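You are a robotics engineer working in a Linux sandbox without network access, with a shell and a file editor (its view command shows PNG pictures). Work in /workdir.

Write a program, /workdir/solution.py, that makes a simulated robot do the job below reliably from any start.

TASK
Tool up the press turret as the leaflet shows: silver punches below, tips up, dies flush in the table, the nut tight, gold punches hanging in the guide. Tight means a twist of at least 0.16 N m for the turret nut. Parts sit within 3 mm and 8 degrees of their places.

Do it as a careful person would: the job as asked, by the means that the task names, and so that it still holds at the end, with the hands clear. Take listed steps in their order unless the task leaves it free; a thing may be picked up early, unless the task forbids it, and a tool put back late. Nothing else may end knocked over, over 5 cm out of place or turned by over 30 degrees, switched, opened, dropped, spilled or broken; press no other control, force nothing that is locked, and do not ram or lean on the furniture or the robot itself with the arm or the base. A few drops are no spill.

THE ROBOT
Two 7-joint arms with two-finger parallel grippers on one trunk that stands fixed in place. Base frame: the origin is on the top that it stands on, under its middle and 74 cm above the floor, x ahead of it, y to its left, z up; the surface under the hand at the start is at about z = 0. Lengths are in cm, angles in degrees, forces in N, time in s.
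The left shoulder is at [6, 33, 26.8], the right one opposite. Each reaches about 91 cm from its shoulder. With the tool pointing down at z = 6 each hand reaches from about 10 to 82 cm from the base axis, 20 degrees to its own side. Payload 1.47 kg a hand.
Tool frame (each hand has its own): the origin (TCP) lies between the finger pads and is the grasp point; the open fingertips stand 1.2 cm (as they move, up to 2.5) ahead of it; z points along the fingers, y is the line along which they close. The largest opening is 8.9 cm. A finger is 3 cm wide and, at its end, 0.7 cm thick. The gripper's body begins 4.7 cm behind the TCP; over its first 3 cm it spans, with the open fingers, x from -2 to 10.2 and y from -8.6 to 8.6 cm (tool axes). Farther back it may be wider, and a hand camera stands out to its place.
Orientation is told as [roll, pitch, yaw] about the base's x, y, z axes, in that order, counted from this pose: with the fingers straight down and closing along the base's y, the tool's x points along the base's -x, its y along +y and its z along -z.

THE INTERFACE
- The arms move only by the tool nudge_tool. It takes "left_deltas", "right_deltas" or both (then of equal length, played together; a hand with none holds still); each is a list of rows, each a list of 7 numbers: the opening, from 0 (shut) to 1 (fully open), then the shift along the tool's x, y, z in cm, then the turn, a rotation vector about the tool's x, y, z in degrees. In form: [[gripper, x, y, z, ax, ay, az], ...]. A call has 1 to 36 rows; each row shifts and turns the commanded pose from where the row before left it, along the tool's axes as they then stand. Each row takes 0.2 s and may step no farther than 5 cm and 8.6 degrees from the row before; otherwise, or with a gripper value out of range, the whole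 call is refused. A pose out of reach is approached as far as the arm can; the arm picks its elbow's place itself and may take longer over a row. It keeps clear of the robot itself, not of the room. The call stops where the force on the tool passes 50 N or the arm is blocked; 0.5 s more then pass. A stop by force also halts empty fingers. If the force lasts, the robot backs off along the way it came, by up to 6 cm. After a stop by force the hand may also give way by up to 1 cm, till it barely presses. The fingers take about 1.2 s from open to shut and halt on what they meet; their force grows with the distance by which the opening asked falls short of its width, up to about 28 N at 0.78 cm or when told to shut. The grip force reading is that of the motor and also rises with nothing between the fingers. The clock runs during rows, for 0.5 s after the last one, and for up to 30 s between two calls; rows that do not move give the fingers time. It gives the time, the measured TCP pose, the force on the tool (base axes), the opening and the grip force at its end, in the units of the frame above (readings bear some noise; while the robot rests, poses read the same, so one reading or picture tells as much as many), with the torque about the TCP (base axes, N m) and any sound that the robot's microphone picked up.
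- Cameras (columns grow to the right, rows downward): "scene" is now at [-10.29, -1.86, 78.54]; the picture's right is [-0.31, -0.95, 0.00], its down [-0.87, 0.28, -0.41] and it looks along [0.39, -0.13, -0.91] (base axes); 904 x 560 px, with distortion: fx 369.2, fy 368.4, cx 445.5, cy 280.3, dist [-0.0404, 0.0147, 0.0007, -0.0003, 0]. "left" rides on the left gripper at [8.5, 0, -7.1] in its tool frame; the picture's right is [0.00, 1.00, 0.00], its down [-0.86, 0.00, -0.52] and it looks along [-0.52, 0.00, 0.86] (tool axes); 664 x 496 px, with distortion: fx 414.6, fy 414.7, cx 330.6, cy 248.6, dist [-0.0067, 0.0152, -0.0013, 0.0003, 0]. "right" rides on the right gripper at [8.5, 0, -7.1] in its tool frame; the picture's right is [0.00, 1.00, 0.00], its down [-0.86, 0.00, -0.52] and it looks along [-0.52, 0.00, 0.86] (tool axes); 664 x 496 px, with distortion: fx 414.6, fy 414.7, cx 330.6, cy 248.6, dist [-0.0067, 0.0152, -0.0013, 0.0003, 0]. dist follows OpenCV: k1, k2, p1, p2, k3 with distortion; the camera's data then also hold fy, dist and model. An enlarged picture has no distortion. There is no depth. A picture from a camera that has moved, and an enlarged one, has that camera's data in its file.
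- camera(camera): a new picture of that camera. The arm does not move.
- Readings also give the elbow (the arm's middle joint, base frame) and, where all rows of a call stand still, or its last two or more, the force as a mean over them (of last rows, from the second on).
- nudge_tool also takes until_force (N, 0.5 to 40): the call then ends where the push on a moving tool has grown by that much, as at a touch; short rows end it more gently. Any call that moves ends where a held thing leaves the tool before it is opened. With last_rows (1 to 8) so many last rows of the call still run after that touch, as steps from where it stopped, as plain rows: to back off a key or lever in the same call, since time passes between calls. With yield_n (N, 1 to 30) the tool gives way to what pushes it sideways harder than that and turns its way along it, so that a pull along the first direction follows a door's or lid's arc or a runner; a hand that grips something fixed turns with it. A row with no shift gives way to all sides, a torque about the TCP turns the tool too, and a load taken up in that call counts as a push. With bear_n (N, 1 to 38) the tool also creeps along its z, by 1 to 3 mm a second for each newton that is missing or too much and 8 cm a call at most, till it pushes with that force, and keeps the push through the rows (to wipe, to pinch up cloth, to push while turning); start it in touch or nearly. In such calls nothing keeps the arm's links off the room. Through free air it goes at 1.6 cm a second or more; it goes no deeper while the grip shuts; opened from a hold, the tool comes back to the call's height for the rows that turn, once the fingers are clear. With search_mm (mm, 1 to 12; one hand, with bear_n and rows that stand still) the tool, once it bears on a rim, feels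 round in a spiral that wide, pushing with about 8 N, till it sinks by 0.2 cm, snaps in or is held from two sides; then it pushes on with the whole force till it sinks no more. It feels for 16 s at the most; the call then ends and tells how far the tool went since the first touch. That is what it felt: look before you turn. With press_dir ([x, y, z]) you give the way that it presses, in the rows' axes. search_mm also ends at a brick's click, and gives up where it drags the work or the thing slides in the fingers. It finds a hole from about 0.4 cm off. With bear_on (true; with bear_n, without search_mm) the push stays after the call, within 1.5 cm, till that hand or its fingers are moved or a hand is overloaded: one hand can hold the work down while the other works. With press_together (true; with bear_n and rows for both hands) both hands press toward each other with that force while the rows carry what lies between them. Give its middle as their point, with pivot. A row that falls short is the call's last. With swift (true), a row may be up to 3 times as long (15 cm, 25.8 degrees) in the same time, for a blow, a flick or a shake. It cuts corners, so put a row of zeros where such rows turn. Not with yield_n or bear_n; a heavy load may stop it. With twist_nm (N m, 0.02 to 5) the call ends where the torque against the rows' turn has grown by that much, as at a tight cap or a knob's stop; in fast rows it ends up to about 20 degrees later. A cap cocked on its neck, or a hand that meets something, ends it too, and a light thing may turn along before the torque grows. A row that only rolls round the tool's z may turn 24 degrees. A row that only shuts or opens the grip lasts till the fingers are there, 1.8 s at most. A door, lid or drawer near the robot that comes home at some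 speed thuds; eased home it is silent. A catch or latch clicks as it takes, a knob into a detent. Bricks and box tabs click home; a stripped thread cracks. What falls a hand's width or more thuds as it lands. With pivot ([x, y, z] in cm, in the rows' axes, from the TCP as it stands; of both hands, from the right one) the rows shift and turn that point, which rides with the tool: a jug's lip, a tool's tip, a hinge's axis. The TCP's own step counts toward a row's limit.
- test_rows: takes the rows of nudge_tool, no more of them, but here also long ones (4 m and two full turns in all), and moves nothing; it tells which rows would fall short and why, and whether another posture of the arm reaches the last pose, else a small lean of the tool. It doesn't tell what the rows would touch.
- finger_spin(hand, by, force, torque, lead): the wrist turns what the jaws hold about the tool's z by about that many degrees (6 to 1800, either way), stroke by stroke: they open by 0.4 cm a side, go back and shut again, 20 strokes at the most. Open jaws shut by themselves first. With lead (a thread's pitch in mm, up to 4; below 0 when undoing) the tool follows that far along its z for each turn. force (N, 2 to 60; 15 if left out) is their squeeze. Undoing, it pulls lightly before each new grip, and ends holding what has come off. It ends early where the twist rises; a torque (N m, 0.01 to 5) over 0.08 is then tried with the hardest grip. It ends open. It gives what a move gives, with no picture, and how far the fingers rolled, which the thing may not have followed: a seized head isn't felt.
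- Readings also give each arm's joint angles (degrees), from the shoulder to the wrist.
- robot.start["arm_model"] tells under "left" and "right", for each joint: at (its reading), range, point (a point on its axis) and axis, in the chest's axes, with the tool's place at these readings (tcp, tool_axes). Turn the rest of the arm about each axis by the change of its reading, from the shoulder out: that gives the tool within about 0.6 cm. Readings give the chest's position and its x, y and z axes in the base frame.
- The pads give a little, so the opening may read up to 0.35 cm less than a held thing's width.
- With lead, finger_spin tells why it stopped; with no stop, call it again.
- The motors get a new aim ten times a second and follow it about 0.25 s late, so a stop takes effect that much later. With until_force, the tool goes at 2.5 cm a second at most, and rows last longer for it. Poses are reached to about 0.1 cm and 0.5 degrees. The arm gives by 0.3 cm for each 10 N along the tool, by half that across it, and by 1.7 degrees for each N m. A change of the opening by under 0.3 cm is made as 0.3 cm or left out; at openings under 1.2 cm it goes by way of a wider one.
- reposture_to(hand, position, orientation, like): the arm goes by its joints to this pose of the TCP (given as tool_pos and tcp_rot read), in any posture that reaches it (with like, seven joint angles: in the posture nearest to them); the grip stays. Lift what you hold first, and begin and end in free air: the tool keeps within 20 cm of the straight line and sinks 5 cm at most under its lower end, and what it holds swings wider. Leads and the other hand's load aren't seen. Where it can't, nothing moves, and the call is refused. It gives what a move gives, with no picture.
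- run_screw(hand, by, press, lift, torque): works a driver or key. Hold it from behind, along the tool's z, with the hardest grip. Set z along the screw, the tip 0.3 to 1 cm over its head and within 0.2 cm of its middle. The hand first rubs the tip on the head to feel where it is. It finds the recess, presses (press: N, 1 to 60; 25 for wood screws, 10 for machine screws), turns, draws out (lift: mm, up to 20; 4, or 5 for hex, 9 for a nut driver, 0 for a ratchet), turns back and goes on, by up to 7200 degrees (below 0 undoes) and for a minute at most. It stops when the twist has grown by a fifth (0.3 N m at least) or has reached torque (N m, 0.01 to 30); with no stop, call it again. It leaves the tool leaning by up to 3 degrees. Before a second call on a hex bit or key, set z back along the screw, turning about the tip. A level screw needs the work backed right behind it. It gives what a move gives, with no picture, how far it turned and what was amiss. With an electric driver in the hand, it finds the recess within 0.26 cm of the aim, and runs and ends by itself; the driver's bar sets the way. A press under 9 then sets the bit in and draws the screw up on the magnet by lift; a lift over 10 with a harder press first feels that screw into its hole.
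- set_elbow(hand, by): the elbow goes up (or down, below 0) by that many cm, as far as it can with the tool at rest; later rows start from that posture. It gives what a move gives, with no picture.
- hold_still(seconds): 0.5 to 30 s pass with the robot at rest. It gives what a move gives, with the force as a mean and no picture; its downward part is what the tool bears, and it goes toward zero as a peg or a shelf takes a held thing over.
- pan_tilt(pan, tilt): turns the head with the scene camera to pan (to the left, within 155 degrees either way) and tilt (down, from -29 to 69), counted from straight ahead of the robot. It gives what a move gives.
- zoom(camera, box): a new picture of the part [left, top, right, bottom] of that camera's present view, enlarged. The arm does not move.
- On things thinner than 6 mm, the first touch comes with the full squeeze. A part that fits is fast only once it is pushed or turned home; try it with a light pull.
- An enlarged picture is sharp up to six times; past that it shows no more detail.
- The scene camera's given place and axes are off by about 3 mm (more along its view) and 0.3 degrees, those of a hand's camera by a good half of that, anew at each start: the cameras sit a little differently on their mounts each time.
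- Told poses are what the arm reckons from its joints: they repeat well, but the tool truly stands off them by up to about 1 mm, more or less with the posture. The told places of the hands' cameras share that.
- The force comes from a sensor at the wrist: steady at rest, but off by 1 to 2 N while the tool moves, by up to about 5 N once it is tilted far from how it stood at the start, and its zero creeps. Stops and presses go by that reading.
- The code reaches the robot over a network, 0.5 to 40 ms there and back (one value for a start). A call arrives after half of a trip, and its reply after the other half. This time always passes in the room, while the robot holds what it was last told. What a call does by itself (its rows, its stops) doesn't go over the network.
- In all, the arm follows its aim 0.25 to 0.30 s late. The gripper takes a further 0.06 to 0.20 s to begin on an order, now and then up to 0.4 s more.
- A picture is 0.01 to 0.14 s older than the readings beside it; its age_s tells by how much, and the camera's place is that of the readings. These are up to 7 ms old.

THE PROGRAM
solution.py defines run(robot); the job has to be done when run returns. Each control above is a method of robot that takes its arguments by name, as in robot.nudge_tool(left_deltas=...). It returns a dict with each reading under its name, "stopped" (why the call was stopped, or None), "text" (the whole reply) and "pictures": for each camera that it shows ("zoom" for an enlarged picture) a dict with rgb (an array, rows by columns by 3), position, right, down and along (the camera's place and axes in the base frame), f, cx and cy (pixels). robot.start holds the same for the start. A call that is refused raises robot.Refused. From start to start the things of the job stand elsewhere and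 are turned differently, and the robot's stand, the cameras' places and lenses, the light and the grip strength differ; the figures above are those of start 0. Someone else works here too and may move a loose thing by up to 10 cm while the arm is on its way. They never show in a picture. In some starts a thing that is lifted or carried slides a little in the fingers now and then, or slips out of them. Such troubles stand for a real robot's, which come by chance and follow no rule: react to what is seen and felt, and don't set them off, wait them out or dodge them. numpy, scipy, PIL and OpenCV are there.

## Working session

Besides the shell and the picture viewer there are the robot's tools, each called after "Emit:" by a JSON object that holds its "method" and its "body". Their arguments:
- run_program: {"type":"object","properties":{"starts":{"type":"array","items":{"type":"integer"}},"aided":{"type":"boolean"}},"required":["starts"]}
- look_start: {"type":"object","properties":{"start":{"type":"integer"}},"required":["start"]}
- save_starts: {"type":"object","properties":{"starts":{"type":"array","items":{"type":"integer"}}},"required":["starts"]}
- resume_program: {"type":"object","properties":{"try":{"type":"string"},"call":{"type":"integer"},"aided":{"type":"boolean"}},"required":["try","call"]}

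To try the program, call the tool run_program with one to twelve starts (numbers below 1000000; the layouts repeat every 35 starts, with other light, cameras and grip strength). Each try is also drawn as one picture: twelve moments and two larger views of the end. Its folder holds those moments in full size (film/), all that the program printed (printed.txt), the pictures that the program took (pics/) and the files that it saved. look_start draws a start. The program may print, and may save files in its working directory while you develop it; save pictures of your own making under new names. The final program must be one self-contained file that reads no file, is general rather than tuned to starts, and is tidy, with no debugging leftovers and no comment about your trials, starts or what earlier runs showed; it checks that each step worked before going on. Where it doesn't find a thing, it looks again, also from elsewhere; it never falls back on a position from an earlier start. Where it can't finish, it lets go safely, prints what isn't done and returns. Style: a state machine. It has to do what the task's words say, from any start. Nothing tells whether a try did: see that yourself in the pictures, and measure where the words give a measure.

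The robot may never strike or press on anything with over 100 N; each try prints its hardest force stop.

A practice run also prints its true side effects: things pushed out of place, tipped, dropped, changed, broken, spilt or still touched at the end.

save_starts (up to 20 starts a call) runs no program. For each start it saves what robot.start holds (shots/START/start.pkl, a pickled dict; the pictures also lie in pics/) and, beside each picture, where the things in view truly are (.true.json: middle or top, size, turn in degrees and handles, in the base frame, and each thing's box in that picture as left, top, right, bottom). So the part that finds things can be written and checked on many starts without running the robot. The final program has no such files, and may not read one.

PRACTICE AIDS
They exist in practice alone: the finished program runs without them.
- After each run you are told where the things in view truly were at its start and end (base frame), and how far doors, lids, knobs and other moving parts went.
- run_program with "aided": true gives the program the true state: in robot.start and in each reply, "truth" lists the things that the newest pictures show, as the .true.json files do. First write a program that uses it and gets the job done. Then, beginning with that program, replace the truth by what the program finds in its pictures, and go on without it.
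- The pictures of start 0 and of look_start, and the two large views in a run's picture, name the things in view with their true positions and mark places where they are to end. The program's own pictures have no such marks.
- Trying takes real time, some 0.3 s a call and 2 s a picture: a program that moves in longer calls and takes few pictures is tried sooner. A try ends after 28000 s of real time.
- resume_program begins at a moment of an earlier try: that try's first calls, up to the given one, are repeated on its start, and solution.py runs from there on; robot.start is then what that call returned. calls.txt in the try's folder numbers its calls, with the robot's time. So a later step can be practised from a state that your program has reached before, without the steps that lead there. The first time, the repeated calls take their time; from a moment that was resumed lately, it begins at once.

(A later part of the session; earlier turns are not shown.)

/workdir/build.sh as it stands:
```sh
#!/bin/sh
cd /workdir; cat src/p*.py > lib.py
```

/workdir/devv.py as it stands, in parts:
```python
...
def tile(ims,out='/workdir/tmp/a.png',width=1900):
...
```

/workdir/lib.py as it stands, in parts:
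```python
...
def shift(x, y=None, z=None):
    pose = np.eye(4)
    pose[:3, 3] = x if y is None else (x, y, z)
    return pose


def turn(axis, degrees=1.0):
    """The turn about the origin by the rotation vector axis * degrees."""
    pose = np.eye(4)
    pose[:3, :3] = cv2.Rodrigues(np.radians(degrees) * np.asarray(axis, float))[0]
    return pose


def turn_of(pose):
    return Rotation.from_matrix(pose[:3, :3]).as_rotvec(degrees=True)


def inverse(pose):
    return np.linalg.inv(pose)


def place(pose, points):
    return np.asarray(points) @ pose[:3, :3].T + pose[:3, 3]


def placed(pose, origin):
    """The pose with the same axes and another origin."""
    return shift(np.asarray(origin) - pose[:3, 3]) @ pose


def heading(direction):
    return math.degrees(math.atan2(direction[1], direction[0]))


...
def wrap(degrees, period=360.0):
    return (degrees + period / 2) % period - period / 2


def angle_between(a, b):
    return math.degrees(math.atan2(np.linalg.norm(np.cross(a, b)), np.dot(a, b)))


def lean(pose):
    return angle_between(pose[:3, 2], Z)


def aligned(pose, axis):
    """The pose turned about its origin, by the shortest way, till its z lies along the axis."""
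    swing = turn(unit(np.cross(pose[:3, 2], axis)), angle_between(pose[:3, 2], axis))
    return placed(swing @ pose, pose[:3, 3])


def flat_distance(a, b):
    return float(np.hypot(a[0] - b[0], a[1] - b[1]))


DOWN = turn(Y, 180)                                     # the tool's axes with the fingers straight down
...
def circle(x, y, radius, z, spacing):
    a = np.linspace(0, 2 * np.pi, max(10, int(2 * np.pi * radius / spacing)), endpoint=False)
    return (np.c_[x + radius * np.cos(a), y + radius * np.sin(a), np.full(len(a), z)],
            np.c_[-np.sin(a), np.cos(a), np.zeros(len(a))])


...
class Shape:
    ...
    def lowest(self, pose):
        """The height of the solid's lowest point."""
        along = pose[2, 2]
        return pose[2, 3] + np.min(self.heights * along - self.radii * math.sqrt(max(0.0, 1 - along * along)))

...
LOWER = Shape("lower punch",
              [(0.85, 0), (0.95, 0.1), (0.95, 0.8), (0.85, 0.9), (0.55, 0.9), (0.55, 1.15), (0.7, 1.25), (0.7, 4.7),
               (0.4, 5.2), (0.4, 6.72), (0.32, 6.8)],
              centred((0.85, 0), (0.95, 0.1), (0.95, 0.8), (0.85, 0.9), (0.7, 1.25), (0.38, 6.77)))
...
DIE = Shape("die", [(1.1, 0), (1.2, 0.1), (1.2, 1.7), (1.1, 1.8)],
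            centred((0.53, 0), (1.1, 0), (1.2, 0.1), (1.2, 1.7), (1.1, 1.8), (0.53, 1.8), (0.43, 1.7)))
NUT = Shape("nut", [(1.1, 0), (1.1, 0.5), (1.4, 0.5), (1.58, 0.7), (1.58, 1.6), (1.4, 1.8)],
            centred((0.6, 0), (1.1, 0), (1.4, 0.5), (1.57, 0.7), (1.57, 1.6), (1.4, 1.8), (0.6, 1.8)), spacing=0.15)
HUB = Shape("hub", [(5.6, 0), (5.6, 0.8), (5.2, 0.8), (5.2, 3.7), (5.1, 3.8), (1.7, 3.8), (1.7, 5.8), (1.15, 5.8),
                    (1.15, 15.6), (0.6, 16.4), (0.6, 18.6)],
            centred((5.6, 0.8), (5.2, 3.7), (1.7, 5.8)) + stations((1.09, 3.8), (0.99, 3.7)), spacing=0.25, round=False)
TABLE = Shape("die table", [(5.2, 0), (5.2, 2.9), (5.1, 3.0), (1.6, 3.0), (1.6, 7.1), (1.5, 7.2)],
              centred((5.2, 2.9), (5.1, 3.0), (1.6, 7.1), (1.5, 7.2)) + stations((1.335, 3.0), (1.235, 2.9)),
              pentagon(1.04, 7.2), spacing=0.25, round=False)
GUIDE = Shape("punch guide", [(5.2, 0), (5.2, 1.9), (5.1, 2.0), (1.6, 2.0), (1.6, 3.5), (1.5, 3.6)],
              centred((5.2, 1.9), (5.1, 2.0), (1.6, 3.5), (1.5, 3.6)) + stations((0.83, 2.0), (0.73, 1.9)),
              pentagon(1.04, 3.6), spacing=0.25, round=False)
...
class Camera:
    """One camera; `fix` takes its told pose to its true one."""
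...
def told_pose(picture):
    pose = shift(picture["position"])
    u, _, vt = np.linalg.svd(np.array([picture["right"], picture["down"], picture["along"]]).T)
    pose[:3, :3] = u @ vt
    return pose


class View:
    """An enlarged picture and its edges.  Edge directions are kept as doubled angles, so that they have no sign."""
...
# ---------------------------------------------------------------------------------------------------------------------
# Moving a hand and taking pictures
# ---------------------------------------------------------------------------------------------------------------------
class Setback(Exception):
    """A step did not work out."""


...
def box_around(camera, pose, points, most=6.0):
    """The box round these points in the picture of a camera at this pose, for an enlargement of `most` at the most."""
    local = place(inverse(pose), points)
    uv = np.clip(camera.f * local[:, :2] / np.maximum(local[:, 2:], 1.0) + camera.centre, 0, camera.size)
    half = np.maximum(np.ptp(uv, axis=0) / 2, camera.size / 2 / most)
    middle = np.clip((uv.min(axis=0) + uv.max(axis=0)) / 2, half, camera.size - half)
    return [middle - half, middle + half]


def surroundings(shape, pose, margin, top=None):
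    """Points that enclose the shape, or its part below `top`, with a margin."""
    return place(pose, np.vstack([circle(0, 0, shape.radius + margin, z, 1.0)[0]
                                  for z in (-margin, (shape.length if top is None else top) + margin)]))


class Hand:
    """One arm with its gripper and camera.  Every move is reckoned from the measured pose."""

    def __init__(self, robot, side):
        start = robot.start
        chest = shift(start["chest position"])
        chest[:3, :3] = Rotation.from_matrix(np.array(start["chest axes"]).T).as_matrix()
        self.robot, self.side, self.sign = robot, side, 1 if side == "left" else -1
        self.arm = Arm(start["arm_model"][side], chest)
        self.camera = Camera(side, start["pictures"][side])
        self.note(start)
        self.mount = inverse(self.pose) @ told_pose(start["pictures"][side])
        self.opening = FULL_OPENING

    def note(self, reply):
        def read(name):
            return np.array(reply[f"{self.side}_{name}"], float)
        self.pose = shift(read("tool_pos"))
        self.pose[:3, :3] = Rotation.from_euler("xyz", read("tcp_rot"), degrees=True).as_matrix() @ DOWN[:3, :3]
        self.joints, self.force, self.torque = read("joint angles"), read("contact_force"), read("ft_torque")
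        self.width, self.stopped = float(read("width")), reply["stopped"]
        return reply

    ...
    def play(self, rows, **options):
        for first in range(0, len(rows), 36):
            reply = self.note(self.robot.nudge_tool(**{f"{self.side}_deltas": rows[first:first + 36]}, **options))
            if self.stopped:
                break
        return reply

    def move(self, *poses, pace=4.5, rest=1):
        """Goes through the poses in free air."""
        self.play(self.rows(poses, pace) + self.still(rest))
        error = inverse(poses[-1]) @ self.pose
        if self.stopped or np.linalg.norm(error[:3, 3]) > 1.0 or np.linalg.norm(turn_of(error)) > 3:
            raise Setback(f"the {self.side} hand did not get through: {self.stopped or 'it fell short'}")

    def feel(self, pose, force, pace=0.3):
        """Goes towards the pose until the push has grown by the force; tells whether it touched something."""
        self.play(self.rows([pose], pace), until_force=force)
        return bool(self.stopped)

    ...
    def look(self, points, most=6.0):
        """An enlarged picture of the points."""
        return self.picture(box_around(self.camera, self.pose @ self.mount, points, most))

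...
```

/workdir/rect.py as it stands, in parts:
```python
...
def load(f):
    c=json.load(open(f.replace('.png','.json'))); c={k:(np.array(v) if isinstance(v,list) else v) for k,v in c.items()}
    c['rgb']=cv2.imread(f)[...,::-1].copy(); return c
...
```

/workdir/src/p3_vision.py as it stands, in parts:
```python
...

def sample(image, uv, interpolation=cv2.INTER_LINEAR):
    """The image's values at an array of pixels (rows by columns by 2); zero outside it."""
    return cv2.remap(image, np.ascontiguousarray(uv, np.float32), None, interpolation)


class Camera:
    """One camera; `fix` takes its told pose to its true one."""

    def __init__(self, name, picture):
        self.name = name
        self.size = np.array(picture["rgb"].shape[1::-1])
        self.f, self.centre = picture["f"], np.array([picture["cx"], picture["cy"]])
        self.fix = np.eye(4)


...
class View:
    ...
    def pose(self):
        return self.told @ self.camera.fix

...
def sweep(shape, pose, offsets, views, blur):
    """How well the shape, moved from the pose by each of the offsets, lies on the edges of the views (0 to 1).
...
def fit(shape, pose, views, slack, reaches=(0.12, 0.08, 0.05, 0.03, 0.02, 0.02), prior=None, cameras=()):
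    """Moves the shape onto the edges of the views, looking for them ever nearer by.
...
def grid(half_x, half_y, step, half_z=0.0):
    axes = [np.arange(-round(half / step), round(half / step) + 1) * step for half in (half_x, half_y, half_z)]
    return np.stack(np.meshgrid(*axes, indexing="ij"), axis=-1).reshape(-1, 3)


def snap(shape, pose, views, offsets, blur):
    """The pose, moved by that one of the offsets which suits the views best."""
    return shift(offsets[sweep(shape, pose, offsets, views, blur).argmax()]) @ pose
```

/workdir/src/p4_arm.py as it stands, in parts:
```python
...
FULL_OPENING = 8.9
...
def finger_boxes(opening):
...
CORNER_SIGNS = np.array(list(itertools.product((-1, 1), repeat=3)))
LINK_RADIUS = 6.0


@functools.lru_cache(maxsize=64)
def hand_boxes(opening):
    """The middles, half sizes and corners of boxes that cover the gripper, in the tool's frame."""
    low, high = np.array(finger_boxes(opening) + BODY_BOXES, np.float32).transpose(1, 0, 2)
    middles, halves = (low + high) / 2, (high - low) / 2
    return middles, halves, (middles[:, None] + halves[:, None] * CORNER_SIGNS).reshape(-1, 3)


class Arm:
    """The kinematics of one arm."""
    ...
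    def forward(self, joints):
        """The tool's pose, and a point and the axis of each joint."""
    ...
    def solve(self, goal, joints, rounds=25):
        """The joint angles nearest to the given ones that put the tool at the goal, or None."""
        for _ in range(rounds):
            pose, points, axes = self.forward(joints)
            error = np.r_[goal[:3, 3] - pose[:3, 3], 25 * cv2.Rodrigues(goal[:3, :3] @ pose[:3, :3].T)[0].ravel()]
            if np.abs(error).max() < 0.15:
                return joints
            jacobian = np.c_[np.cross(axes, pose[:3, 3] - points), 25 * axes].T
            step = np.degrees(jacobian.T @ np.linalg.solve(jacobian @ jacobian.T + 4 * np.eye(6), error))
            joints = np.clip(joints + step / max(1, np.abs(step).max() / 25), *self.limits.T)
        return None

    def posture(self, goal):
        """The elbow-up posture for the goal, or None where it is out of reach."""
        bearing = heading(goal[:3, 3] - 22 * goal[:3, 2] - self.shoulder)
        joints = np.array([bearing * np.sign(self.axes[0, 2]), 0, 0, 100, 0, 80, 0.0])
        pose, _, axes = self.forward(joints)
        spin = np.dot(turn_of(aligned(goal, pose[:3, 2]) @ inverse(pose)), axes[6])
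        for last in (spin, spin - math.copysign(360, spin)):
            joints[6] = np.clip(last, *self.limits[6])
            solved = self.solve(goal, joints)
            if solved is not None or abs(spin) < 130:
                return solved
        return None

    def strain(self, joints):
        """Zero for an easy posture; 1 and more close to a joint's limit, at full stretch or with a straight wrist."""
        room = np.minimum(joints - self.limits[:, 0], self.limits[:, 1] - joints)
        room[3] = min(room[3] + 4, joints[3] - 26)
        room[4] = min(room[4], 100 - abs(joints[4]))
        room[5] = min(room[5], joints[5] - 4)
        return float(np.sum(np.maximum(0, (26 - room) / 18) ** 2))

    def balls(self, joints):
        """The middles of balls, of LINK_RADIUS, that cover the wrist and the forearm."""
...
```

```bash
cd /workdir; git init -q 2>/dev/null; printf 'runs\nshots\npics\ntmp\n__pycache__\nstart0\n*.pkl\n' > .gitignore
mv src/p5_hand.py src/p6_hand.py
cat > src/p5_room.py <<'E'
# ---------------------------------------------------------------------------------------------------------------------
# What stands where, and how near the robot comes to it
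# ---------------------------------------------------------------------------------------------------------------------

@dataclass(eq=False)
class Thing:
    shape: Shape
    pose: np.ndarray
    margin: float = 0.1                                 # by how much it may stand off that pose

    @property
    def middle(self):
        return place(self.pose, self.shape.length / 2 * Z)

    def gap(self, points):
        return self.shape.gap(place(inverse(self.pose), points))


class Room:
    def __init__(self, shoulders):
        self.robot_parts = [Thing(PEDESTAL, shift(x, y, 0), 0.8) for x, y, _ in shoulders] + [Thing(MAST, np.eye(4), 0.8)]
        self.mat = self.hub = self.leaflet = None
        self.loose, self.fitted = [], []

    def holders(self):
        return [Thing(shape, self.mat.pose @ at) for shape, at in HOLDERS]

    def beyond_mat(self, points):
        """How far the points are outside the mat, seen from above; below zero they are over it."""
        return (np.abs(place(inverse(self.mat.pose), points)[..., :2]) - MAT_HALF).max(axis=-1)

    def floor(self, points):
        return np.where(self.beyond_mat(points) < 0, MAT_TOP, 0.0)

    def height_over_floor(self, shape, pose):
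        points = place(pose, shape.skin)
        return float(np.min(points[:, 2] - self.floor(points)))

    def obstacles(self, without=(), robot=True):
        things = [self.hub, self.leaflet, *self.holders(), *self.loose, *self.fitted, *(self.robot_parts if robot else ())]
        return Obstacles([thing for thing in things if thing is not None and thing not in without])

    def fingers_over_floor(self, tool, opening):
        """The least height of the gripper over the mat or the bench, while it shuts from this opening."""
        corners = place(tool, np.vstack([hand_boxes(round(width, 1))[2] for width in (opening, min(opening, 2.0))]))
        height = np.min(corners[:, 2] - np.where(self.beyond_mat(corners) < 0.15, MAT_TOP, 0.0))
        if corners[:, 2].min() < MAT_TOP + 0.3:
            height = min(height, Obstacles([self.mat]).to_gripper(tool, opening) + self.mat.margin)
        return float(height)


class Obstacles:
    """Things as a cloud of points.  All distances to it are cut off at FAR."""
    FAR = 3.0

    def __init__(self, things):
        self.points = np.vstack([place(thing.pose, thing.shape.skin) for thing in things]).astype(np.float32)
        self.margins = np.concatenate([np.full(len(thing.shape.skin), thing.margin, np.float32) for thing in things])

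    def near(self, pose, low, high):
        local = (self.points - pose[:3, 3].astype(np.float32)) @ pose[:3, :3].astype(np.float32)
        inside = np.all((local > np.subtract(low, self.FAR)) & (local < np.add(high, self.FAR)), axis=1)
        return local[inside], self.margins[inside]

    def to_gripper(self, tool, opening):
        middles, halves, corners = hand_boxes(round(opening, 1))
        points, margins = self.near(tool, corners.min(axis=0), corners.max(axis=0))
        outside = np.maximum(np.abs(points[:, None] - middles) - halves, 0)
        return float(np.min(np.sqrt(np.einsum("nkc,nkc->nk", outside, outside).min(axis=1)) - margins, initial=self.FAR))

    def to_part(self, shape, pose):
        points, margins = self.near(pose, (-shape.radius, -shape.radius, 0), (shape.radius, shape.radius, shape.length))
        return float(np.min(shape.gap(points) - margins, initial=self.FAR))

    def to_links(self, balls):
        high = self.points[:, 2] > balls[:, 2].min() - LINK_RADIUS - self.FAR
        gaps = np.linalg.norm(self.points[high, None] - balls.astype(np.float32), axis=2).min(axis=1) - self.margins[high]
        return float(np.min(gaps - LINK_RADIUS, initial=self.FAR))


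E
cat > src/p6_hand.py <<'E'
# ---------------------------------------------------------------------------------------------------------------------
# Moving a hand and taking pictures
# ---------------------------------------------------------------------------------------------------------------------

class Setback(Exception):
    """A step did not work out."""


def tool_pose(position, yaw, tilt=0.0):
    """The fingers down, and the camera looking towards the yaw; the tilt lifts the camera's side of the hand."""
    return shift(position) @ turn(Z, yaw) @ DOWN @ turn(Y, tilt)


def attitude(tool):
    """The tool's yaw, and the rotation vector that leans it from there."""
    plumb = aligned(tool, -Z)
    return heading(-plumb[:3, 0]), turn_of(tool @ inverse(plumb))


def enlarged(robot, camera, box, boxes=()):
    box = np.clip(np.ravel(box), 0, np.tile(camera.size, 2))
    return View(camera, robot.zoom(camera=camera.name, box=[float(edge) for edge in box])["pictures"]["zoom"], boxes)


def box_around(camera, pose, points, most=6.0):
    """The box round these points in the picture of a camera at this pose, for an enlargement of `most` at the most."""
    local = place(inverse(pose), points)
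    uv = np.clip(camera.f * local[:, :2] / np.maximum(local[:, 2:], 1.0) + camera.centre, 0, camera.size)
    half = camera.size / 2 * max(1 / most, *(np.ptp(uv, axis=0) / camera.size))
    middle = np.clip((uv.min(axis=0) + uv.max(axis=0)) / 2, half, camera.size - half)
    return [middle - half, middle + half]


def surroundings(shape, pose, margin, top=None):
    """Points that enclose the shape, or its part below `top`, with a margin."""
    return place(pose, np.vstack([circle(0, 0, shape.radius + margin, z, 1.0)[0]
                                  for z in (-margin, (shape.length if top is None else top) + margin)]))


class Hand:
    """One arm with its gripper and camera.  Every move is reckoned from the measured pose."""

    def __init__(self, robot, side):
        start = robot.start
        chest = shift(start["chest position"])
        chest[:3, :3] = Rotation.from_matrix(np.array(start["chest axes"]).T).as_matrix()
        self.robot, self.side, self.sign = robot, side, 1 if side == "left" else -1
        self.arm = Arm(start["arm_model"][side], chest)
        self.camera = Camera(side, start["pictures"][side])
        self.note(start)
        self.mount = inverse(self.pose) @ told_pose(start["pictures"][side])
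        self.opening = FULL_OPENING
        self.parking = tool_pose(self.arm.shoulder + (17, 27 * self.sign, 12), 180 + 58 * self.sign)
        self.bias = np.eye(4)                           # takes the room's poses to where this arm reckons them to be

    def note(self, reply):
        def read(name):
            return np.array(reply[f"{self.side}_{name}"], float)
        self.pose = shift(read("tool_pos"))
        self.pose[:3, :3] = Rotation.from_euler("xyz", read("tcp_rot"), degrees=True).as_matrix() @ DOWN[:3, :3]
        self.joints, self.force, self.torque = read("joint angles"), read("contact_force"), read("ft_torque")
        self.width, self.stopped = float(read("width")), reply["stopped"]
        return reply

    def rows(self, poses, pace, swing=8.4):
        """Rows through the poses, of at most `pace` cm and `swing` degrees each."""
        rows, here = [], self.pose
        for pose in poses:
            step, spin = pose[:3, 3] - here[:3, 3], turn_of(inverse(here) @ pose)
            count = max(1, math.ceil(np.linalg.norm(step) / pace), math.ceil(np.linalg.norm(spin) / swing))
            for _ in range(count):
                rows.append([self.opening / FULL_OPENING, *(here[:3, :3].T @ step / count), *(spin / count)])
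                here = shift(step / count) @ here @ turn(spin / count)
        return [[float(number) for number in row] for row in rows]

    def still(self, count):
        return [[self.opening / FULL_OPENING] + [0.0] * 6] * count

    def play(self, rows, **options):
        for first in range(0, len(rows), 36):
            reply = self.note(self.robot.nudge_tool(**{f"{self.side}_deltas": rows[first:first + 36]}, **options))
            if self.stopped or "out of reach" in reply["text"]:
                break
        return reply

    def reaches(self, poses):
        """Whether the robot itself finds that the arm can go through the poses."""
        rows = self.rows(poses[::-1][::math.ceil(len(poses) / 36)][::-1], math.inf, math.inf)
        return "fall short" not in self.robot.test_rows(**{f"{self.side}_deltas": rows})["text"]

    def move(self, *poses, pace=4.5, rest=1):
        """Goes through the poses in free air."""
        self.play(self.rows(poses, pace) + self.still(rest))
        self.confirm(poses[-1])

    def confirm(self, pose):
        error = inverse(pose) @ self.pose
        if self.stopped or np.linalg.norm(error[:3, 3]) > 1.0 or np.linalg.norm(turn_of(error)) > 3:
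            raise Setback(f"the {self.side} hand did not get through: {self.stopped or 'it fell short'}")

    def reposture(self, pose):
        """Goes to the pose by the joints, into the elbow-up posture."""
        angles = Rotation.from_matrix(pose[:3, :3] @ DOWN[:3, :3].T).as_euler("xyz", degrees=True)
        self.note(self.robot.reposture_to(hand=self.side, position=pose[:3, 3].tolist(), orientation=angles.tolist(),
                                          like=self.arm.posture(pose).tolist()))
        self.confirm(pose)

    def feel(self, pose, force, pace=0.3):
        """Goes towards the pose until the push has grown by the force; tells whether it touched something."""
        self.play(self.rows([pose], pace), until_force=force)
        return bool(self.stopped)

    def grip(self, opening):
        self.opening = float(np.clip(opening, 0, FULL_OPENING))
        self.play(self.still(1))

    def look(self, points, most=6.0):
        """An enlarged picture of the points."""
        return self.picture(box_around(self.camera, self.pose @ self.mount, points, most))

    def picture(self, box):
        return enlarged(self.robot, self.camera, box, [(self.pose, *box) for box in finger_boxes(self.width)[:6]])

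    def sweep_to(self, goal, joints):
        """Poses from here to the goal, on a straight line but for a bend round the shoulder; the wrist does not wind up."""
        ends = []
        for pose, angles in ((self.pose, self.joints), (goal, joints)):
            yaw, leaning = attitude(pose)
            wrist = pose[:3, 3] - WRIST * pose[:3, 2] - self.arm.shoulder
            winding = 180 + self.sign * angles[6]
            ends.append(np.r_[wrist, leaning, winding + wrap(yaw - heading(wrist) - winding)])
        change = ends[1] - ends[0]
        turning = abs(change[6] + wrap(heading(ends[1]) - heading(ends[0]))) + np.linalg.norm(change[3:6])
        nearest = min(25.0, *(math.hypot(*end[:2]) for end in ends))
        poses = []
        for t in np.linspace(0, 1, 2 + int(max(np.linalg.norm(change[:3]) / 3.8, turning / 7.5))):
            between = ends[0] + t * change
            between[:2] *= max(1, nearest / math.hypot(*between[:2]))
            axes = turn(between[3:6]) @ tool_pose(np.zeros(3), heading(between) + between[6])
            poses.append(placed(axes, self.arm.shoulder + between[:3] + WRIST * axes[:3, 2]))
        return poses


E
python3 - <<'E'
s=open('/workdir/src/p4_arm.py').read()
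s=s.replace("LINK_RADIUS = 6.0\n","LINK_RADIUS = 6.0\nWRIST = 22.0                                            # from the TCP back to the wrist\n").replace("goal[:3, 3] - 22 * goal[:3, 2]","goal[:3, 3] - WRIST * goal[:3, 2]")
open('/workdir/src/p4_arm.py','w').write(s)
E
./build.sh; cat > t10.py <<'E'
from lib import *; import pickle,time
np.set_printoptions(precision=2,suppress=True,linewidth=200)
class R: start=pickle.load(open('shots/0/start.pkl','rb'))
for s in ('left','right'):
    h=Hand(R,s); j=h.arm.posture(h.parking); print(j,h.arm.strain(j)); p,pts,ax=h.arm.forward(j); print(pts)
    t=time.time(); ps=h.sweep_to(h.parking,j); print(len(ps),time.time()-t, np.abs(ps[0]-h.pose).max(), np.abs(ps[-1]-h.parking).max())
for sh in (LOWER,DIE,NUT,HUB,TABLE,GUIDE,RING,TUBE,MAT,LEAFLET,PEDESTAL,MAST): print(sh.name,len(sh.skin))
E
python3 t10.py
```

```text
[-57.8  -29.29  -0.01 117.95  -0.    91.34   0.2 ] 0.0
[[ 6.   33.   26.8 ]
 [ 6.   33.   26.8 ]
 [-1.64 20.86 52.36]
 [ 0.8  24.74 54.92]
 [18.95 53.57 63.47]
 [18.95 53.57 63.47]
 [22.99 60.   53.78]]
33 0.0016186237335205078 3.552713678800501e-15 7.771561172376096e-16
[-57.8  -29.28   0.   117.95  -0.    91.32   0.19] 0.0
[[  5.98 -33.    26.8 ]
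 [  5.98 -33.    26.8 ]
 [ -1.65 -20.87  52.36]
 [  0.79 -24.75  54.93]
 [ 18.94 -53.57  63.47]
 [ 18.94 -53.57  63.47]
 [ 22.98 -60.    53.78]]
18 0.0009541511535644531 7.105427357601002e-15 0.0
lower punch 348
die 200
nut 306
hub 1750
die table 1322
punch guide 1110
ring 136
tube 180
mat 470
leaflet 1260
pedestal 1079
mast 1288
```

```bash
cd /workdir; python3 - <<'E'
s=open('/workdir/src/p3_vision.py').read()
s=s.replace('''def sample(image, uv, interpolation=cv2.INTER_LINEAR):
    """The image's values at an array of pixels (rows by columns by 2); zero outside it."""
    return cv2.remap(image, np.ascontiguousarray(uv, np.float32), None, interpolation)
''','''def sample(image, uv):
    """The image's values at an array of pixels (rows by columns by 2); zero outside it."""
    uv = np.ascontiguousarray(uv, np.float32)
    return np.concatenate([cv2.remap(image, uv[row:row + 30000], None, cv2.INTER_LINEAR) for row in range(0, len(uv), 30000)])
''')
s=s.replace('''    """One camera; `fix` takes its told pose to its true one."""''','''    """One camera.  `fix` corrects its mount, and `offset` the place that its arm reckons with."""''')
s=s.replace('''        self.fix = np.eye(4)
''','''        self.fix, self.offset = np.eye(4), np.zeros(3)
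''')
s=s.replace("return self.told @ self.camera.fix","return shift(self.camera.offset) @ self.told @ self.camera.fix")
a=s.index("def snap(")
s=s[:a]+'''def snap(shape, poses, views, offsets, blur):
    """That one of the poses, moved by that one of the offsets, which suits the views best."""
    scores = np.array([sweep(shape, pose, offsets, views, blur) for pose in poses])
    which, where = np.unravel_index(scores.argmax(), scores.shape)
    return shift(offsets[where]) @ poses[which]


'''
open('/workdir/src/p3_vision.py','w').write(s)
s=open('/workdir/src/p6_hand.py').read()
s=s.replace('''        self.bias = np.eye(4)                           # takes the room's poses to where this arm reckons them to be
''','')
s=s.replace('self.pose = shift(read("tool_pos"))','self.pose = shift(read("tool_pos") + self.camera.offset)')
s=s.replace('''self.parking = tool_pose(self.arm.shoulder + (17, 27 * self.sign, 12), 180 + 58 * self.sign)''','''self.parking = tool_pose(self.arm.shoulder + (17, 27 * self.sign, 12), 180 + 58 * self.sign)''')
open('/workdir/src/p6_hand.py','w').write(s)
E
cat > src/p7_rig.py <<'E'
# ---------------------------------------------------------------------------------------------------------------------
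# The two hands in the room.  One works while the other waits at its side
# ---------------------------------------------------------------------------------------------------------------------

def raised(pose, by):
    return shift(0, 0, by) @ pose


class Rig:
    def __init__(self, robot):
        self.robot = robot
        self.hands = [Hand(robot, side) for side in ("left", "right")]
        self.scene = Camera("scene", robot.start["pictures"]["scene"])
        self.room = Room([hand.arm.shoulder for hand in self.hands])
        self.working = None

    def unfold(self):
        """Takes both hands up and aside, whatever their postures."""
        for hand in self.hands:
            hand.play(hand.rows([placed(hand.pose, (*hand.pose[:2, 3], hand.parking[2, 3]))], 4.5))
        for hand in sorted(self.hands, key=lambda hand: flat_distance(hand.pose[:3, 3], hand.parking[:3, 3])):
            hand.reposture(hand.parking)

    def use(self, hand):
        if self.working not in (None, hand):
            self.travel(self.working, self.working.parking)
        self.working = hand

    def route(self, hand, goal, load=None):
        """Straight up, across as low as things allow, and straight down: three lists of poses.

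        The load is a thing with its pose in the tool's frame.
        """
        joints = hand.arm.posture(goal)
        if joints is None:
            raise Setback(f"the {hand.side} hand cannot reach that far")
        across = hand.sweep_to(goal, joints)
        obstacles = self.room.obstacles(robot=False)
        opening = hand.width if load else max(hand.width, hand.opening)

        def clear(tool):
            room = obstacles.to_gripper(tool, opening), obstacles.to_links(tool[None, :3, 3] - WRIST * tool[:3, 2])
            if load:
                room += obstacles.to_part(load.shape, tool @ load.pose), load.shape.lowest(tool @ load.pose) - MAT_TOP
            return min(*room, place(tool, hand_boxes(2.0)[2])[:, 2].min() - MAT_TOP) > TRAVEL_ROOM

        heights = []
        for pose in across:
            heights.append(pose[2, 3] + next((lift for lift in range(40) if clear(raised(pose, lift))), 0))
        heights = np.array([max(heights[max(0, k - 1):k + 2]) for k in range(len(heights))])
        heights = np.minimum(np.maximum.accumulate(heights), np.maximum.accumulate(heights[::-1])[::-1])
        across = [raised(pose, height - pose[2, 3]) for pose, height in zip(across, heights)]
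        return across[:1], across[1:], [goal]

    def travel(self, hand, goal, load=None):
        self.use(hand)
        up, across, down = self.route(hand, goal, load)
        if not hand.reaches(up + across + down):
            raise Setback(f"the {hand.side} arm finds no way")
        rows = []
        for poses, start, pace in ((up, hand.pose, 3.0), (across, up[0], 4.9), (down, across[-1], 3.0)):
            if len(poses) > 1 or np.abs(poses[0] - start).max() > 0.01:
                rows += hand.rows(poses, pace, start=start) + hand.still(1)
        hand.play(rows)
        hand.confirm(goal)

    def postures(self, poses, hands=None):
        """(effort, hand, pose) for those of the poses that a hand reaches, the easiest first."""
        options = []
        for hand, pose in itertools.product(hands or self.hands, poses):
            joints = hand.arm.posture(pose)
            if joints is not None:
                effort = hand.arm.strain(joints) + np.abs(joints - hand.joints).max() / 600 + 0.5 * (hand is not self.working)
                options.append((effort, hand, pose))
        return sorted(options, key=lambda option: option[0])

    def go_to_any(self, poses, hands=None):
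        for _, hand, pose in self.postures(poses, hands)[:6]:
            try:
                self.travel(hand, pose)
                return hand
            except Setback:
                if hand.stopped:
                    raise
        raise Setback("no hand gets there")

    def look_down(self, x, y, height=42.0):
        """Pictures from straight above a place, which together fill a hand camera's view."""
        mount = self.hands[0].mount
        poses = [tool_pose(np.zeros(3), yaw, angle_between(mount[:3, 2], Z)) for yaw in range(0, 360, 30)]
        hand = self.go_to_any([placed(pose, (x, y, height) - place(pose, mount[:3, 3])) for pose in poses])
        size = hand.camera.size
        return [hand.picture([size * corner, size * np.add(corner, 0.52)]) for corner in itertools.product((0, 0.48), repeat=2)]


E
sed -i 's/    def rows(self, poses, pace, swing=8.4):/    def rows(self, poses, pace, swing=8.4, start=None):/; s/        rows, here = \[\], self.pose$/        rows, here = [], self.pose if start is None else start/' src/p6_hand.py
sed -i 's/^def raised(pose, by):/TRAVEL_ROOM = 1.6\n\n\ndef raised(pose, by):/' src/p7_rig.py
cat > src/p8_find.py <<'E'
# ---------------------------------------------------------------------------------------------------------------------
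# Finding the fixtures and the parts
# ---------------------------------------------------------------------------------------------------------------------

def find_fixtures(rig, pan):
    """Finds the mat, the hub on it and the leaflet behind it with the scene camera."""
    rig.robot.pan_tilt(pan=pan, tilt=58)
    views = [enlarged(rig.robot, rig.scene, rig.scene.size * np.array([(0.18, 0.14), (0.82, 0.78)]))]
    pose = snap(MAT, [shift(35, 0, MAT_TOP) @ turn(Z, yaw) for yaw in range(-12, 13, 3)], views, grid(15, 40, 0.8), 0.6)
    mat = fit(MAT, pose, views, (2, 2, 0.01, 0.01, 0.01, 3), reaches=(0.8, 0.6, 0.4, 0.3, 0.2, 0.15))
    pose = snap(LEAFLET, [shift(-MAT_TOP * Z) @ mat.pose @ shift(MAT_HALF[0] + 8, 0, 0) @ turn(Z, yaw)
                          for yaw in range(-12, 13, 2)], views, grid(9, 16, 0.6), 0.4)
    leaflet = fit(LEAFLET, pose, views, (1, 1, 0.01, 0.01, 0.01, 2), reaches=(0.5, 0.3, 0.2, 0.15))
    middle = place(mat.pose, [(x, y, z) for x in (-13, 13) for y in (-16, 16) for z in (0, 5)])
    views = [enlarged(rig.robot, rig.scene, box_around(rig.scene, views[0].told, middle))]
    pose = snap(HUB, [mat.pose @ turn(Z, yaw) for yaw in range(-90, -18, 9)], views, grid(10, 12, 0.25), 0.18)
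    hub = fit(HUB, pose, views, (0.5, 0.5, 0.1, 0.1, 0.1, 6), reaches=(0.25, 0.15, 0.1, 0.08))
    if min(mat.score, hub.score, leaflet.score) < 0.15:
        raise Setback("the mat, the hub and the leaflet are not all in sight")
    room = rig.room
    room.mat, room.leaflet = Thing(MAT, mat.pose), Thing(LEAFLET, leaflet.pose, 1.0)
    room.hub = Thing(HUB, placed(aligned(hub.pose, Z), (*hub.pose[:2, 3], MAT_TOP)), 0.0)


def calibrate(rig, hand, first):
    """Corrects the hand's camera by the hub, seen all round from two heights.  The first hand tells where the hub is."""
    hub, views = rig.room.hub, []
    bearing = heading(hub.pose[:3, 3] - hand.arm.shoulder)
    for height, winding in ((37, 180), (37, 295), (24.5, 295), (24.5, 180), (24.5, 65), (37, 65)):
        rig.travel(hand, tool_pose(hub.pose[:3, 3] + height * Z, bearing + winding))
        hand.play(hand.still(1))
        views.append(hand.look(surroundings(HUB, hub.pose, 0.9, top=5)))
    pose = snap(HUB, [hub.pose], views, grid(1.2, 1.2, 0.15), 0.2)
    seen = fit(HUB, pose, views, (0.5, 0.5, 0.001, 0.2, 0.2, 3), cameras=[hand.camera],
               reaches=(0.4, 0.3, 0.3, 0.2, 0.2, 0.15, 0.1, 0.07, 0.05, 0.03, 0.02, 0.02))
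    if seen.score < 0.3:
        hand.camera.fix = np.eye(4)
        raise Setback(f"the {hand.side} camera does not make out the hub")
    if first:
        hub.pose = aligned(seen.pose, Z)
    else:
        hand.camera.offset = hub.pose[:3, 3] - seen.pose[:3, 3]
        hand.pose = shift(hand.camera.offset) @ hand.pose


E
./build.sh
cat > devh.py <<'E'
"""dev hooks: logging of fits / calls, pickling"""
import sys; sys.path.insert(0,'/workdir')
import lib, pickle, time, numpy as np
np.set_printoptions(precision=2,suppress=True,linewidth=200)
class Counted:
    def __init__(s,robot,n=0): s.r=robot; s.n=n; s.clock=0; s.Refused=robot.Refused; s.start=robot.start; s.verbose=False
    def __getattr__(s,k):
        if k.startswith('__') or k=='r': raise AttributeError(k)
        f=getattr(s.r,k)
        def g(**a):
            r=f(**a); s.n+=1; s.clock=r.get('clock',s.clock)
            if k=='test_rows' and 'fall short' in r['text']: print(f'   [{s.n}] test:',r['text'][:300])
            if k!='test_rows':
                odd=[l for l in r['text'].split('\n') if any(w in l for w in ('reach','stopped','sound','heard','thud','click','rolled','search','went'))]
                if odd: print(f'   [{s.n}] {k}:',odd)
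            if s.verbose: print(r['text'])
            return r
        return g
    def __getstate__(s): return dict(n=s.n,clock=s.clock)
    def __setstate__(s,d): s.__dict__.update(d)
def pack(v):
    import cv2
    return dict(cam=v.camera.name,png=cv2.imencode('.png',v.rgb)[1],told=v.told,f=v.f,centre=v.centre,depth=v.depth)
def unpack(d,cams):
    import cv2
    t=d['told']; v=lib.View(cams[d['cam']],dict(rgb=cv2.imdecode(d['png'],1),position=t[:3,3],right=t[:3,0],down=t[:3,1],along=t[:3,2],f=d['f'],cx=d['centre'][0],cy=d['centre'][1]))
    v.depth=d['depth']; return v
def log_fits():
    f0=lib.fit
    def f(shape,pose,views,*a,**k):
        r=f0(shape,pose,views,*a,**k)
        print(f'      fit {shape.name}: {r.pose[:3,3]} lean {lib.lean(r.pose):.1f} yaw {lib.heading(r.pose[:3,0]):.1f} score {r.score:.2f} moved {r.pose[:3,3]-pose[:3,3]}')
        return r
    lib.fit=f
E
cat > solution.py <<'E'
import sys; sys.path.insert(0,'/workdir')
from devh import *
from lib import *
def run(robot):
    log_fits(); robot=Counted(robot); t0=time.time()
    rig=Rig(robot); rig.unfold(); print([h.joints for h in rig.hands],robot.clock)
    find_fixtures(rig,0)
    for k,h in enumerate(rig.hands[::-1]):
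        calibrate(rig,h,k==0); print(h.camera.fix[:3,3],turn_of(h.camera.fix),h.camera.offset,robot.clock,h.joints)
    views=[]
    for y in (30,10,-10,-30):
        views+=rig.look_down(*place(rig.room.mat.pose,(0,y,0))[:2]); print(rig.working.side,rig.working.joints,attitude(rig.working.pose)[0],robot.clock)
    rig.use(None)
    robot.pan_tilt(pan=0,tilt=58); sc=enlarged(robot,rig.scene,[0,0,904,560])
    for y in (30,0,-30):
        views.append(enlarged(robot,rig.scene,box_around(rig.scene,sc.told,place(rig.room.mat.pose,[(a,y+b,0) for a in (-20,22) for b in (-18,18)]))))
    print(robot.clock,time.time()-t0,time.process_time())
    pickle.dump(dict(views=[pack(v) for v in views],cams={c.name:c for c in [rig.scene]+[h.camera for h in rig.hands]},mat=rig.room.mat.pose,hub=rig.room.hub.pose,leaflet=rig.room.leaflet.pose),open('S.pkl','wb'))
E
```

```text
(no output)
```

Emit:
{"method": "run_program", "body": {"starts": [5,25]}}

```text
start 5: the program ran to its end; ended at 94 s after 88 calls; force stops 0; side effects: none; picture: runs/014_start5/film.png
truly, at the start (base frame, cm): die table middle [37.4, -26.5, 4.4], turned -90.0 degrees; punch guide middle [37.4, -40.2, 2.6], turned -90.0 degrees; lower punch middle [34.7, -9.2, 4.2], turned 0.0 degrees; turret die middle [45.2, -10.5, 1.2], turned 90.0 degrees; upper punch middle [25.1, 0.6, 4.2], turned -124.0 degrees; lower punch middle [19.8, -26.0, 4.2], turned 62.0 degrees; turret die middle [43.9, -1.0, 1.3], turned -6.0 degrees; upper punch middle [34.5, -2.8, 4.2], turned 4.0 degrees; lower punch middle [23.4, 13.2, 4.2], turned -22.0 degrees; turret die middle [39.0, -18.5, 1.7], turned 170.0 degrees; upper punch middle [25.9, -35.5, 4.2], turned -114.0 degrees; lower punch middle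 [35.4, 14.9, 4.2], turned -27.0 degrees; turret die middle [43.9, 19.9, 1.3], turned -55.0 degrees; upper punch middle [34.1, -15.6, 4.2], turned 13.0 degrees; lower punch middle [23.6, 20.2, 4.2], turned 15.0 degrees; turret die middle [42.5, 11.0, 1.7], turned -146.0 degrees
truly, at the end (base frame, cm): die table middle [37.4, -26.5, 4.4], turned -90.0 degrees; punch guide middle [37.4, -40.2, 2.6], turned -90.0 degrees; lower punch middle [34.7, -9.2, 4.2], turned 0.0 degrees; turret die middle [45.2, -10.5, 1.2], turned 90.0 degrees; upper punch middle [25.1, 0.6, 4.2], turned -124.0 degrees; lower punch middle [19.8, -26.0, 4.2], turned 62.0 degrees; turret die middle [43.9, -1.0, 1.3], turned -6.0 degrees; upper punch middle [34.5, -2.8, 4.2], turned 4.0 degrees; lower punch middle [23.4, 13.2, 4.2], turned -22.0 degrees; turret die middle [39.0, -18.5, 1.7], turned 170.0 degrees; upper punch middle [25.9, -35.5, 4.2], turned -114.0 degrees; lower punch middle [35.4, 14.9, 4.2], turned -27.0 degrees; turret die middle [43.9, 19.9, 1.3], turned -55.0 degrees; upper punch middle [34.1, -15.6, 4.2], turned 13.0 degrees; lower punch middle [23.6, 20.2, 4.2], turned 15.0 degrees; turret die middle [42.5, 11.0, 1.7], turned -146.0 degrees
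[array([-57.7, -29.2,  -0.2, 117.9,   0.1,  91.4,   0.3]), array([-57.7, -29.2,  -0.2, 117.8,   0.1,  91.5,   0.1])] 8.3
      fit mat: [ 29.51 -12.59   0.8 ] lean 0.0 yaw -0.1 score 0.50 moved [0.11 0.21 0.  ]
      fit leaflet: [ 48.87 -13.76   0.01] lean 0.0 yaw -0.0 score 0.74 moved [0.16 0.08 0.  ]
      fit hub: [ 25.51 -12.71   0.31] lean 0.1 yaw -90.1 score 0.83 moved [ 0.26 -0.11 -0.5 ]
      fit hub: [ 25.44 -12.92   0.8 ] lean 0.4 yaw -90.0 score 0.60 moved [ 0.08 -0.07  0.  ]
[-0.16  0.05 -0.27] [-0.1   0.07  0.07] [0. 0. 0.] 40.0 [-36.5 -62.8  37.6 120.6  36.  112.1  67. ]
      fit hub: [ 25.43 -13.03   0.8 ] lean 0.2 yaw -90.0 score 0.63 moved [-0.01  0.04 -0.  ]
[0.07 0.   0.06] [-0.02 -0.2   0.07] [0.01 0.11 0.  ] 72.2 [ -52.6  -11.4  111.6   86.3   10.5   89.3 -123. ]
left [-83.7  52.4 120.3 121.7 -12.3  96.5 -98.8] 30.028014600538263 76.4
left [-48.3  33.5 102.8 109.2  -1.7  80.9 -92.5] 29.80000000000001 79.2
left [ -8.6  25.1  75.7  99.8   2.3  56.2 -59. ] 60.01652045841893 81.7
left [ 45.9  43.5  41.5  61.  -21.7  53.5 -10.5] 89.97207949178792 84.3
93.4 76.16286611557007 7.751851809

start 25: the program ran to its end; ended at 94 s after 88 calls; force stops 0; side effects: none; picture: runs/014_start25/film.png
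truly, at the start (base frame, cm): die table middle [40.5, 5.5, 4.4], turned -21.0 degrees; punch guide middle [37.4, -10.2, 2.6], turned -90.0 degrees; lower punch middle [26.3, 33.0, 4.2], turned -74.0 degrees; turret die middle [37.5, 26.5, 1.7], turned -90.0 degrees; upper punch middle [19.8, -6.8, 4.2], turned -151.0 degrees; lower punch middle [31.9, 32.7, 4.2], turned -78.0 degrees; turret die middle [41.9, 33.7, 1.7], turned 153.0 degrees; upper punch middle [24.5, 1.6, 4.2], turned 125.0 degrees; turret die middle [42.8, 40.1, 1.7], turned -120.0 degrees; upper punch middle [19.0, 6.0, 4.2], turned 126.0 degrees; lower punch middle [33.2, 36.8, 4.2], turned 152.0 degrees; upper punch middle [25.1, -5.5, 4.2], turned -39.0 degrees; turret die middle [35.6, 41.0, 1.7], turned 102.0 degrees; upper punch middle [20.0, -13.9, 4.2], turned 21.0 degrees; turret nut middle [40.8, 18.3, 1.7], turned 136.0 degrees; turret leaflet middle [58.5, 17.0, 13.3], turned -90.0 degrees
truly, at the end (base frame, cm): die table middle [40.5, 5.5, 4.4], turned -21.0 degrees; punch guide middle [37.4, -10.2, 2.6], turned -90.0 degrees; lower punch middle [26.3, 33.0, 4.2], turned -74.0 degrees; turret die middle [37.5, 26.5, 1.7], turned -90.0 degrees; upper punch middle [19.8, -6.8, 4.2], turned -151.0 degrees; lower punch middle [31.9, 32.7, 4.2], turned -78.0 degrees; turret die middle [41.9, 33.7, 1.7], turned 153.0 degrees; upper punch middle [24.5, 1.6, 4.2], turned 125.0 degrees; turret die middle [42.8, 40.1, 1.7], turned -120.0 degrees; upper punch middle [19.0, 6.0, 4.2], turned 126.0 degrees; lower punch middle [33.2, 36.8, 4.2], turned 152.0 degrees; upper punch middle [25.1, -5.5, 4.2], turned -39.0 degrees; turret die middle [35.6, 41.0, 1.7], turned 102.0 degrees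; upper punch middle [20.0, -13.9, 4.2], turned 21.0 degrees; turret nut middle [40.8, 18.3, 1.7], turned 136.0 degrees; film roll middle [15.0, -70.0, 17.0], turned 180.0 degrees
[array([-57.5, -29.4,  -0.3, 118.1,   0. ,  91.2,   0.3]), array([-57.7, -29.3,  -0.2, 117.9,   0.1,  91.3,   0.3])] 9.2
      fit mat: [29.78 17.06  0.8 ] lean 0.0 yaw -0.2 score 0.46 moved [-0.42  0.26  0.  ]
      fit leaflet: [48.98 17.07  0.01] lean 0.0 yaw -0.2 score 0.74 moved [0.   0.07 0.01]
      fit hub: [25.63 17.12  0.55] lean 0.0 yaw -90.2 score 0.86 moved [ 0.1   0.06 -0.26]
      fit hub: [25.45 17.08  0.8 ] lean 0.2 yaw -89.7 score 0.71 moved [-0.03 -0.05  0.  ]
[-0.13 -0.01 -0.44] [-0.14  0.1  -0.2 ] [0. 0. 0.] 42.1 [-58.8 -43.9  86.5  71.6  45.8 105.5  88.2]
      fit hub: [25.59 17.01  0.8 ] lean 0.1 yaw -89.7 score 0.68 moved [-0.01  0.09  0.  ]
[0.09 0.2  0.27] [-0.01 -0.12 -0.14] [-0.14  0.06 -0.  ] 73.9 [  15.7  -44.6   13.6  127.6    9.5   96.  -127.7]
left [  -8.1  -21.8  -37.2  120.8   10.2   97.9 -131.2] 90.10000000000001 78.2
left [  -5.9  -45.1  -12.1  142.9   21.4   89.7 -105.5] 90.04453503920078 80.5
left [  13.5  -26.6    6.   131.5   33.7   83.2 -108.1] 59.756217517193164 82.9
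left [ 22.7  -5.   23.5 113.8  34.9  65.7 -87. ] 60.027544595546956 85.5
93.5 77.7821192741394 7.607874778
```

```bash
cd /workdir
cat >> devh.py <<'E'
def quiet():
    sys.stdout=open('log.txt','w',buffering=1)
E
sed -i 's/log_fits(); robot=Counted/quiet(); log_fits(); robot=Counted/' solution.py; cp solution.py record.py
```

```text
(no output)
```

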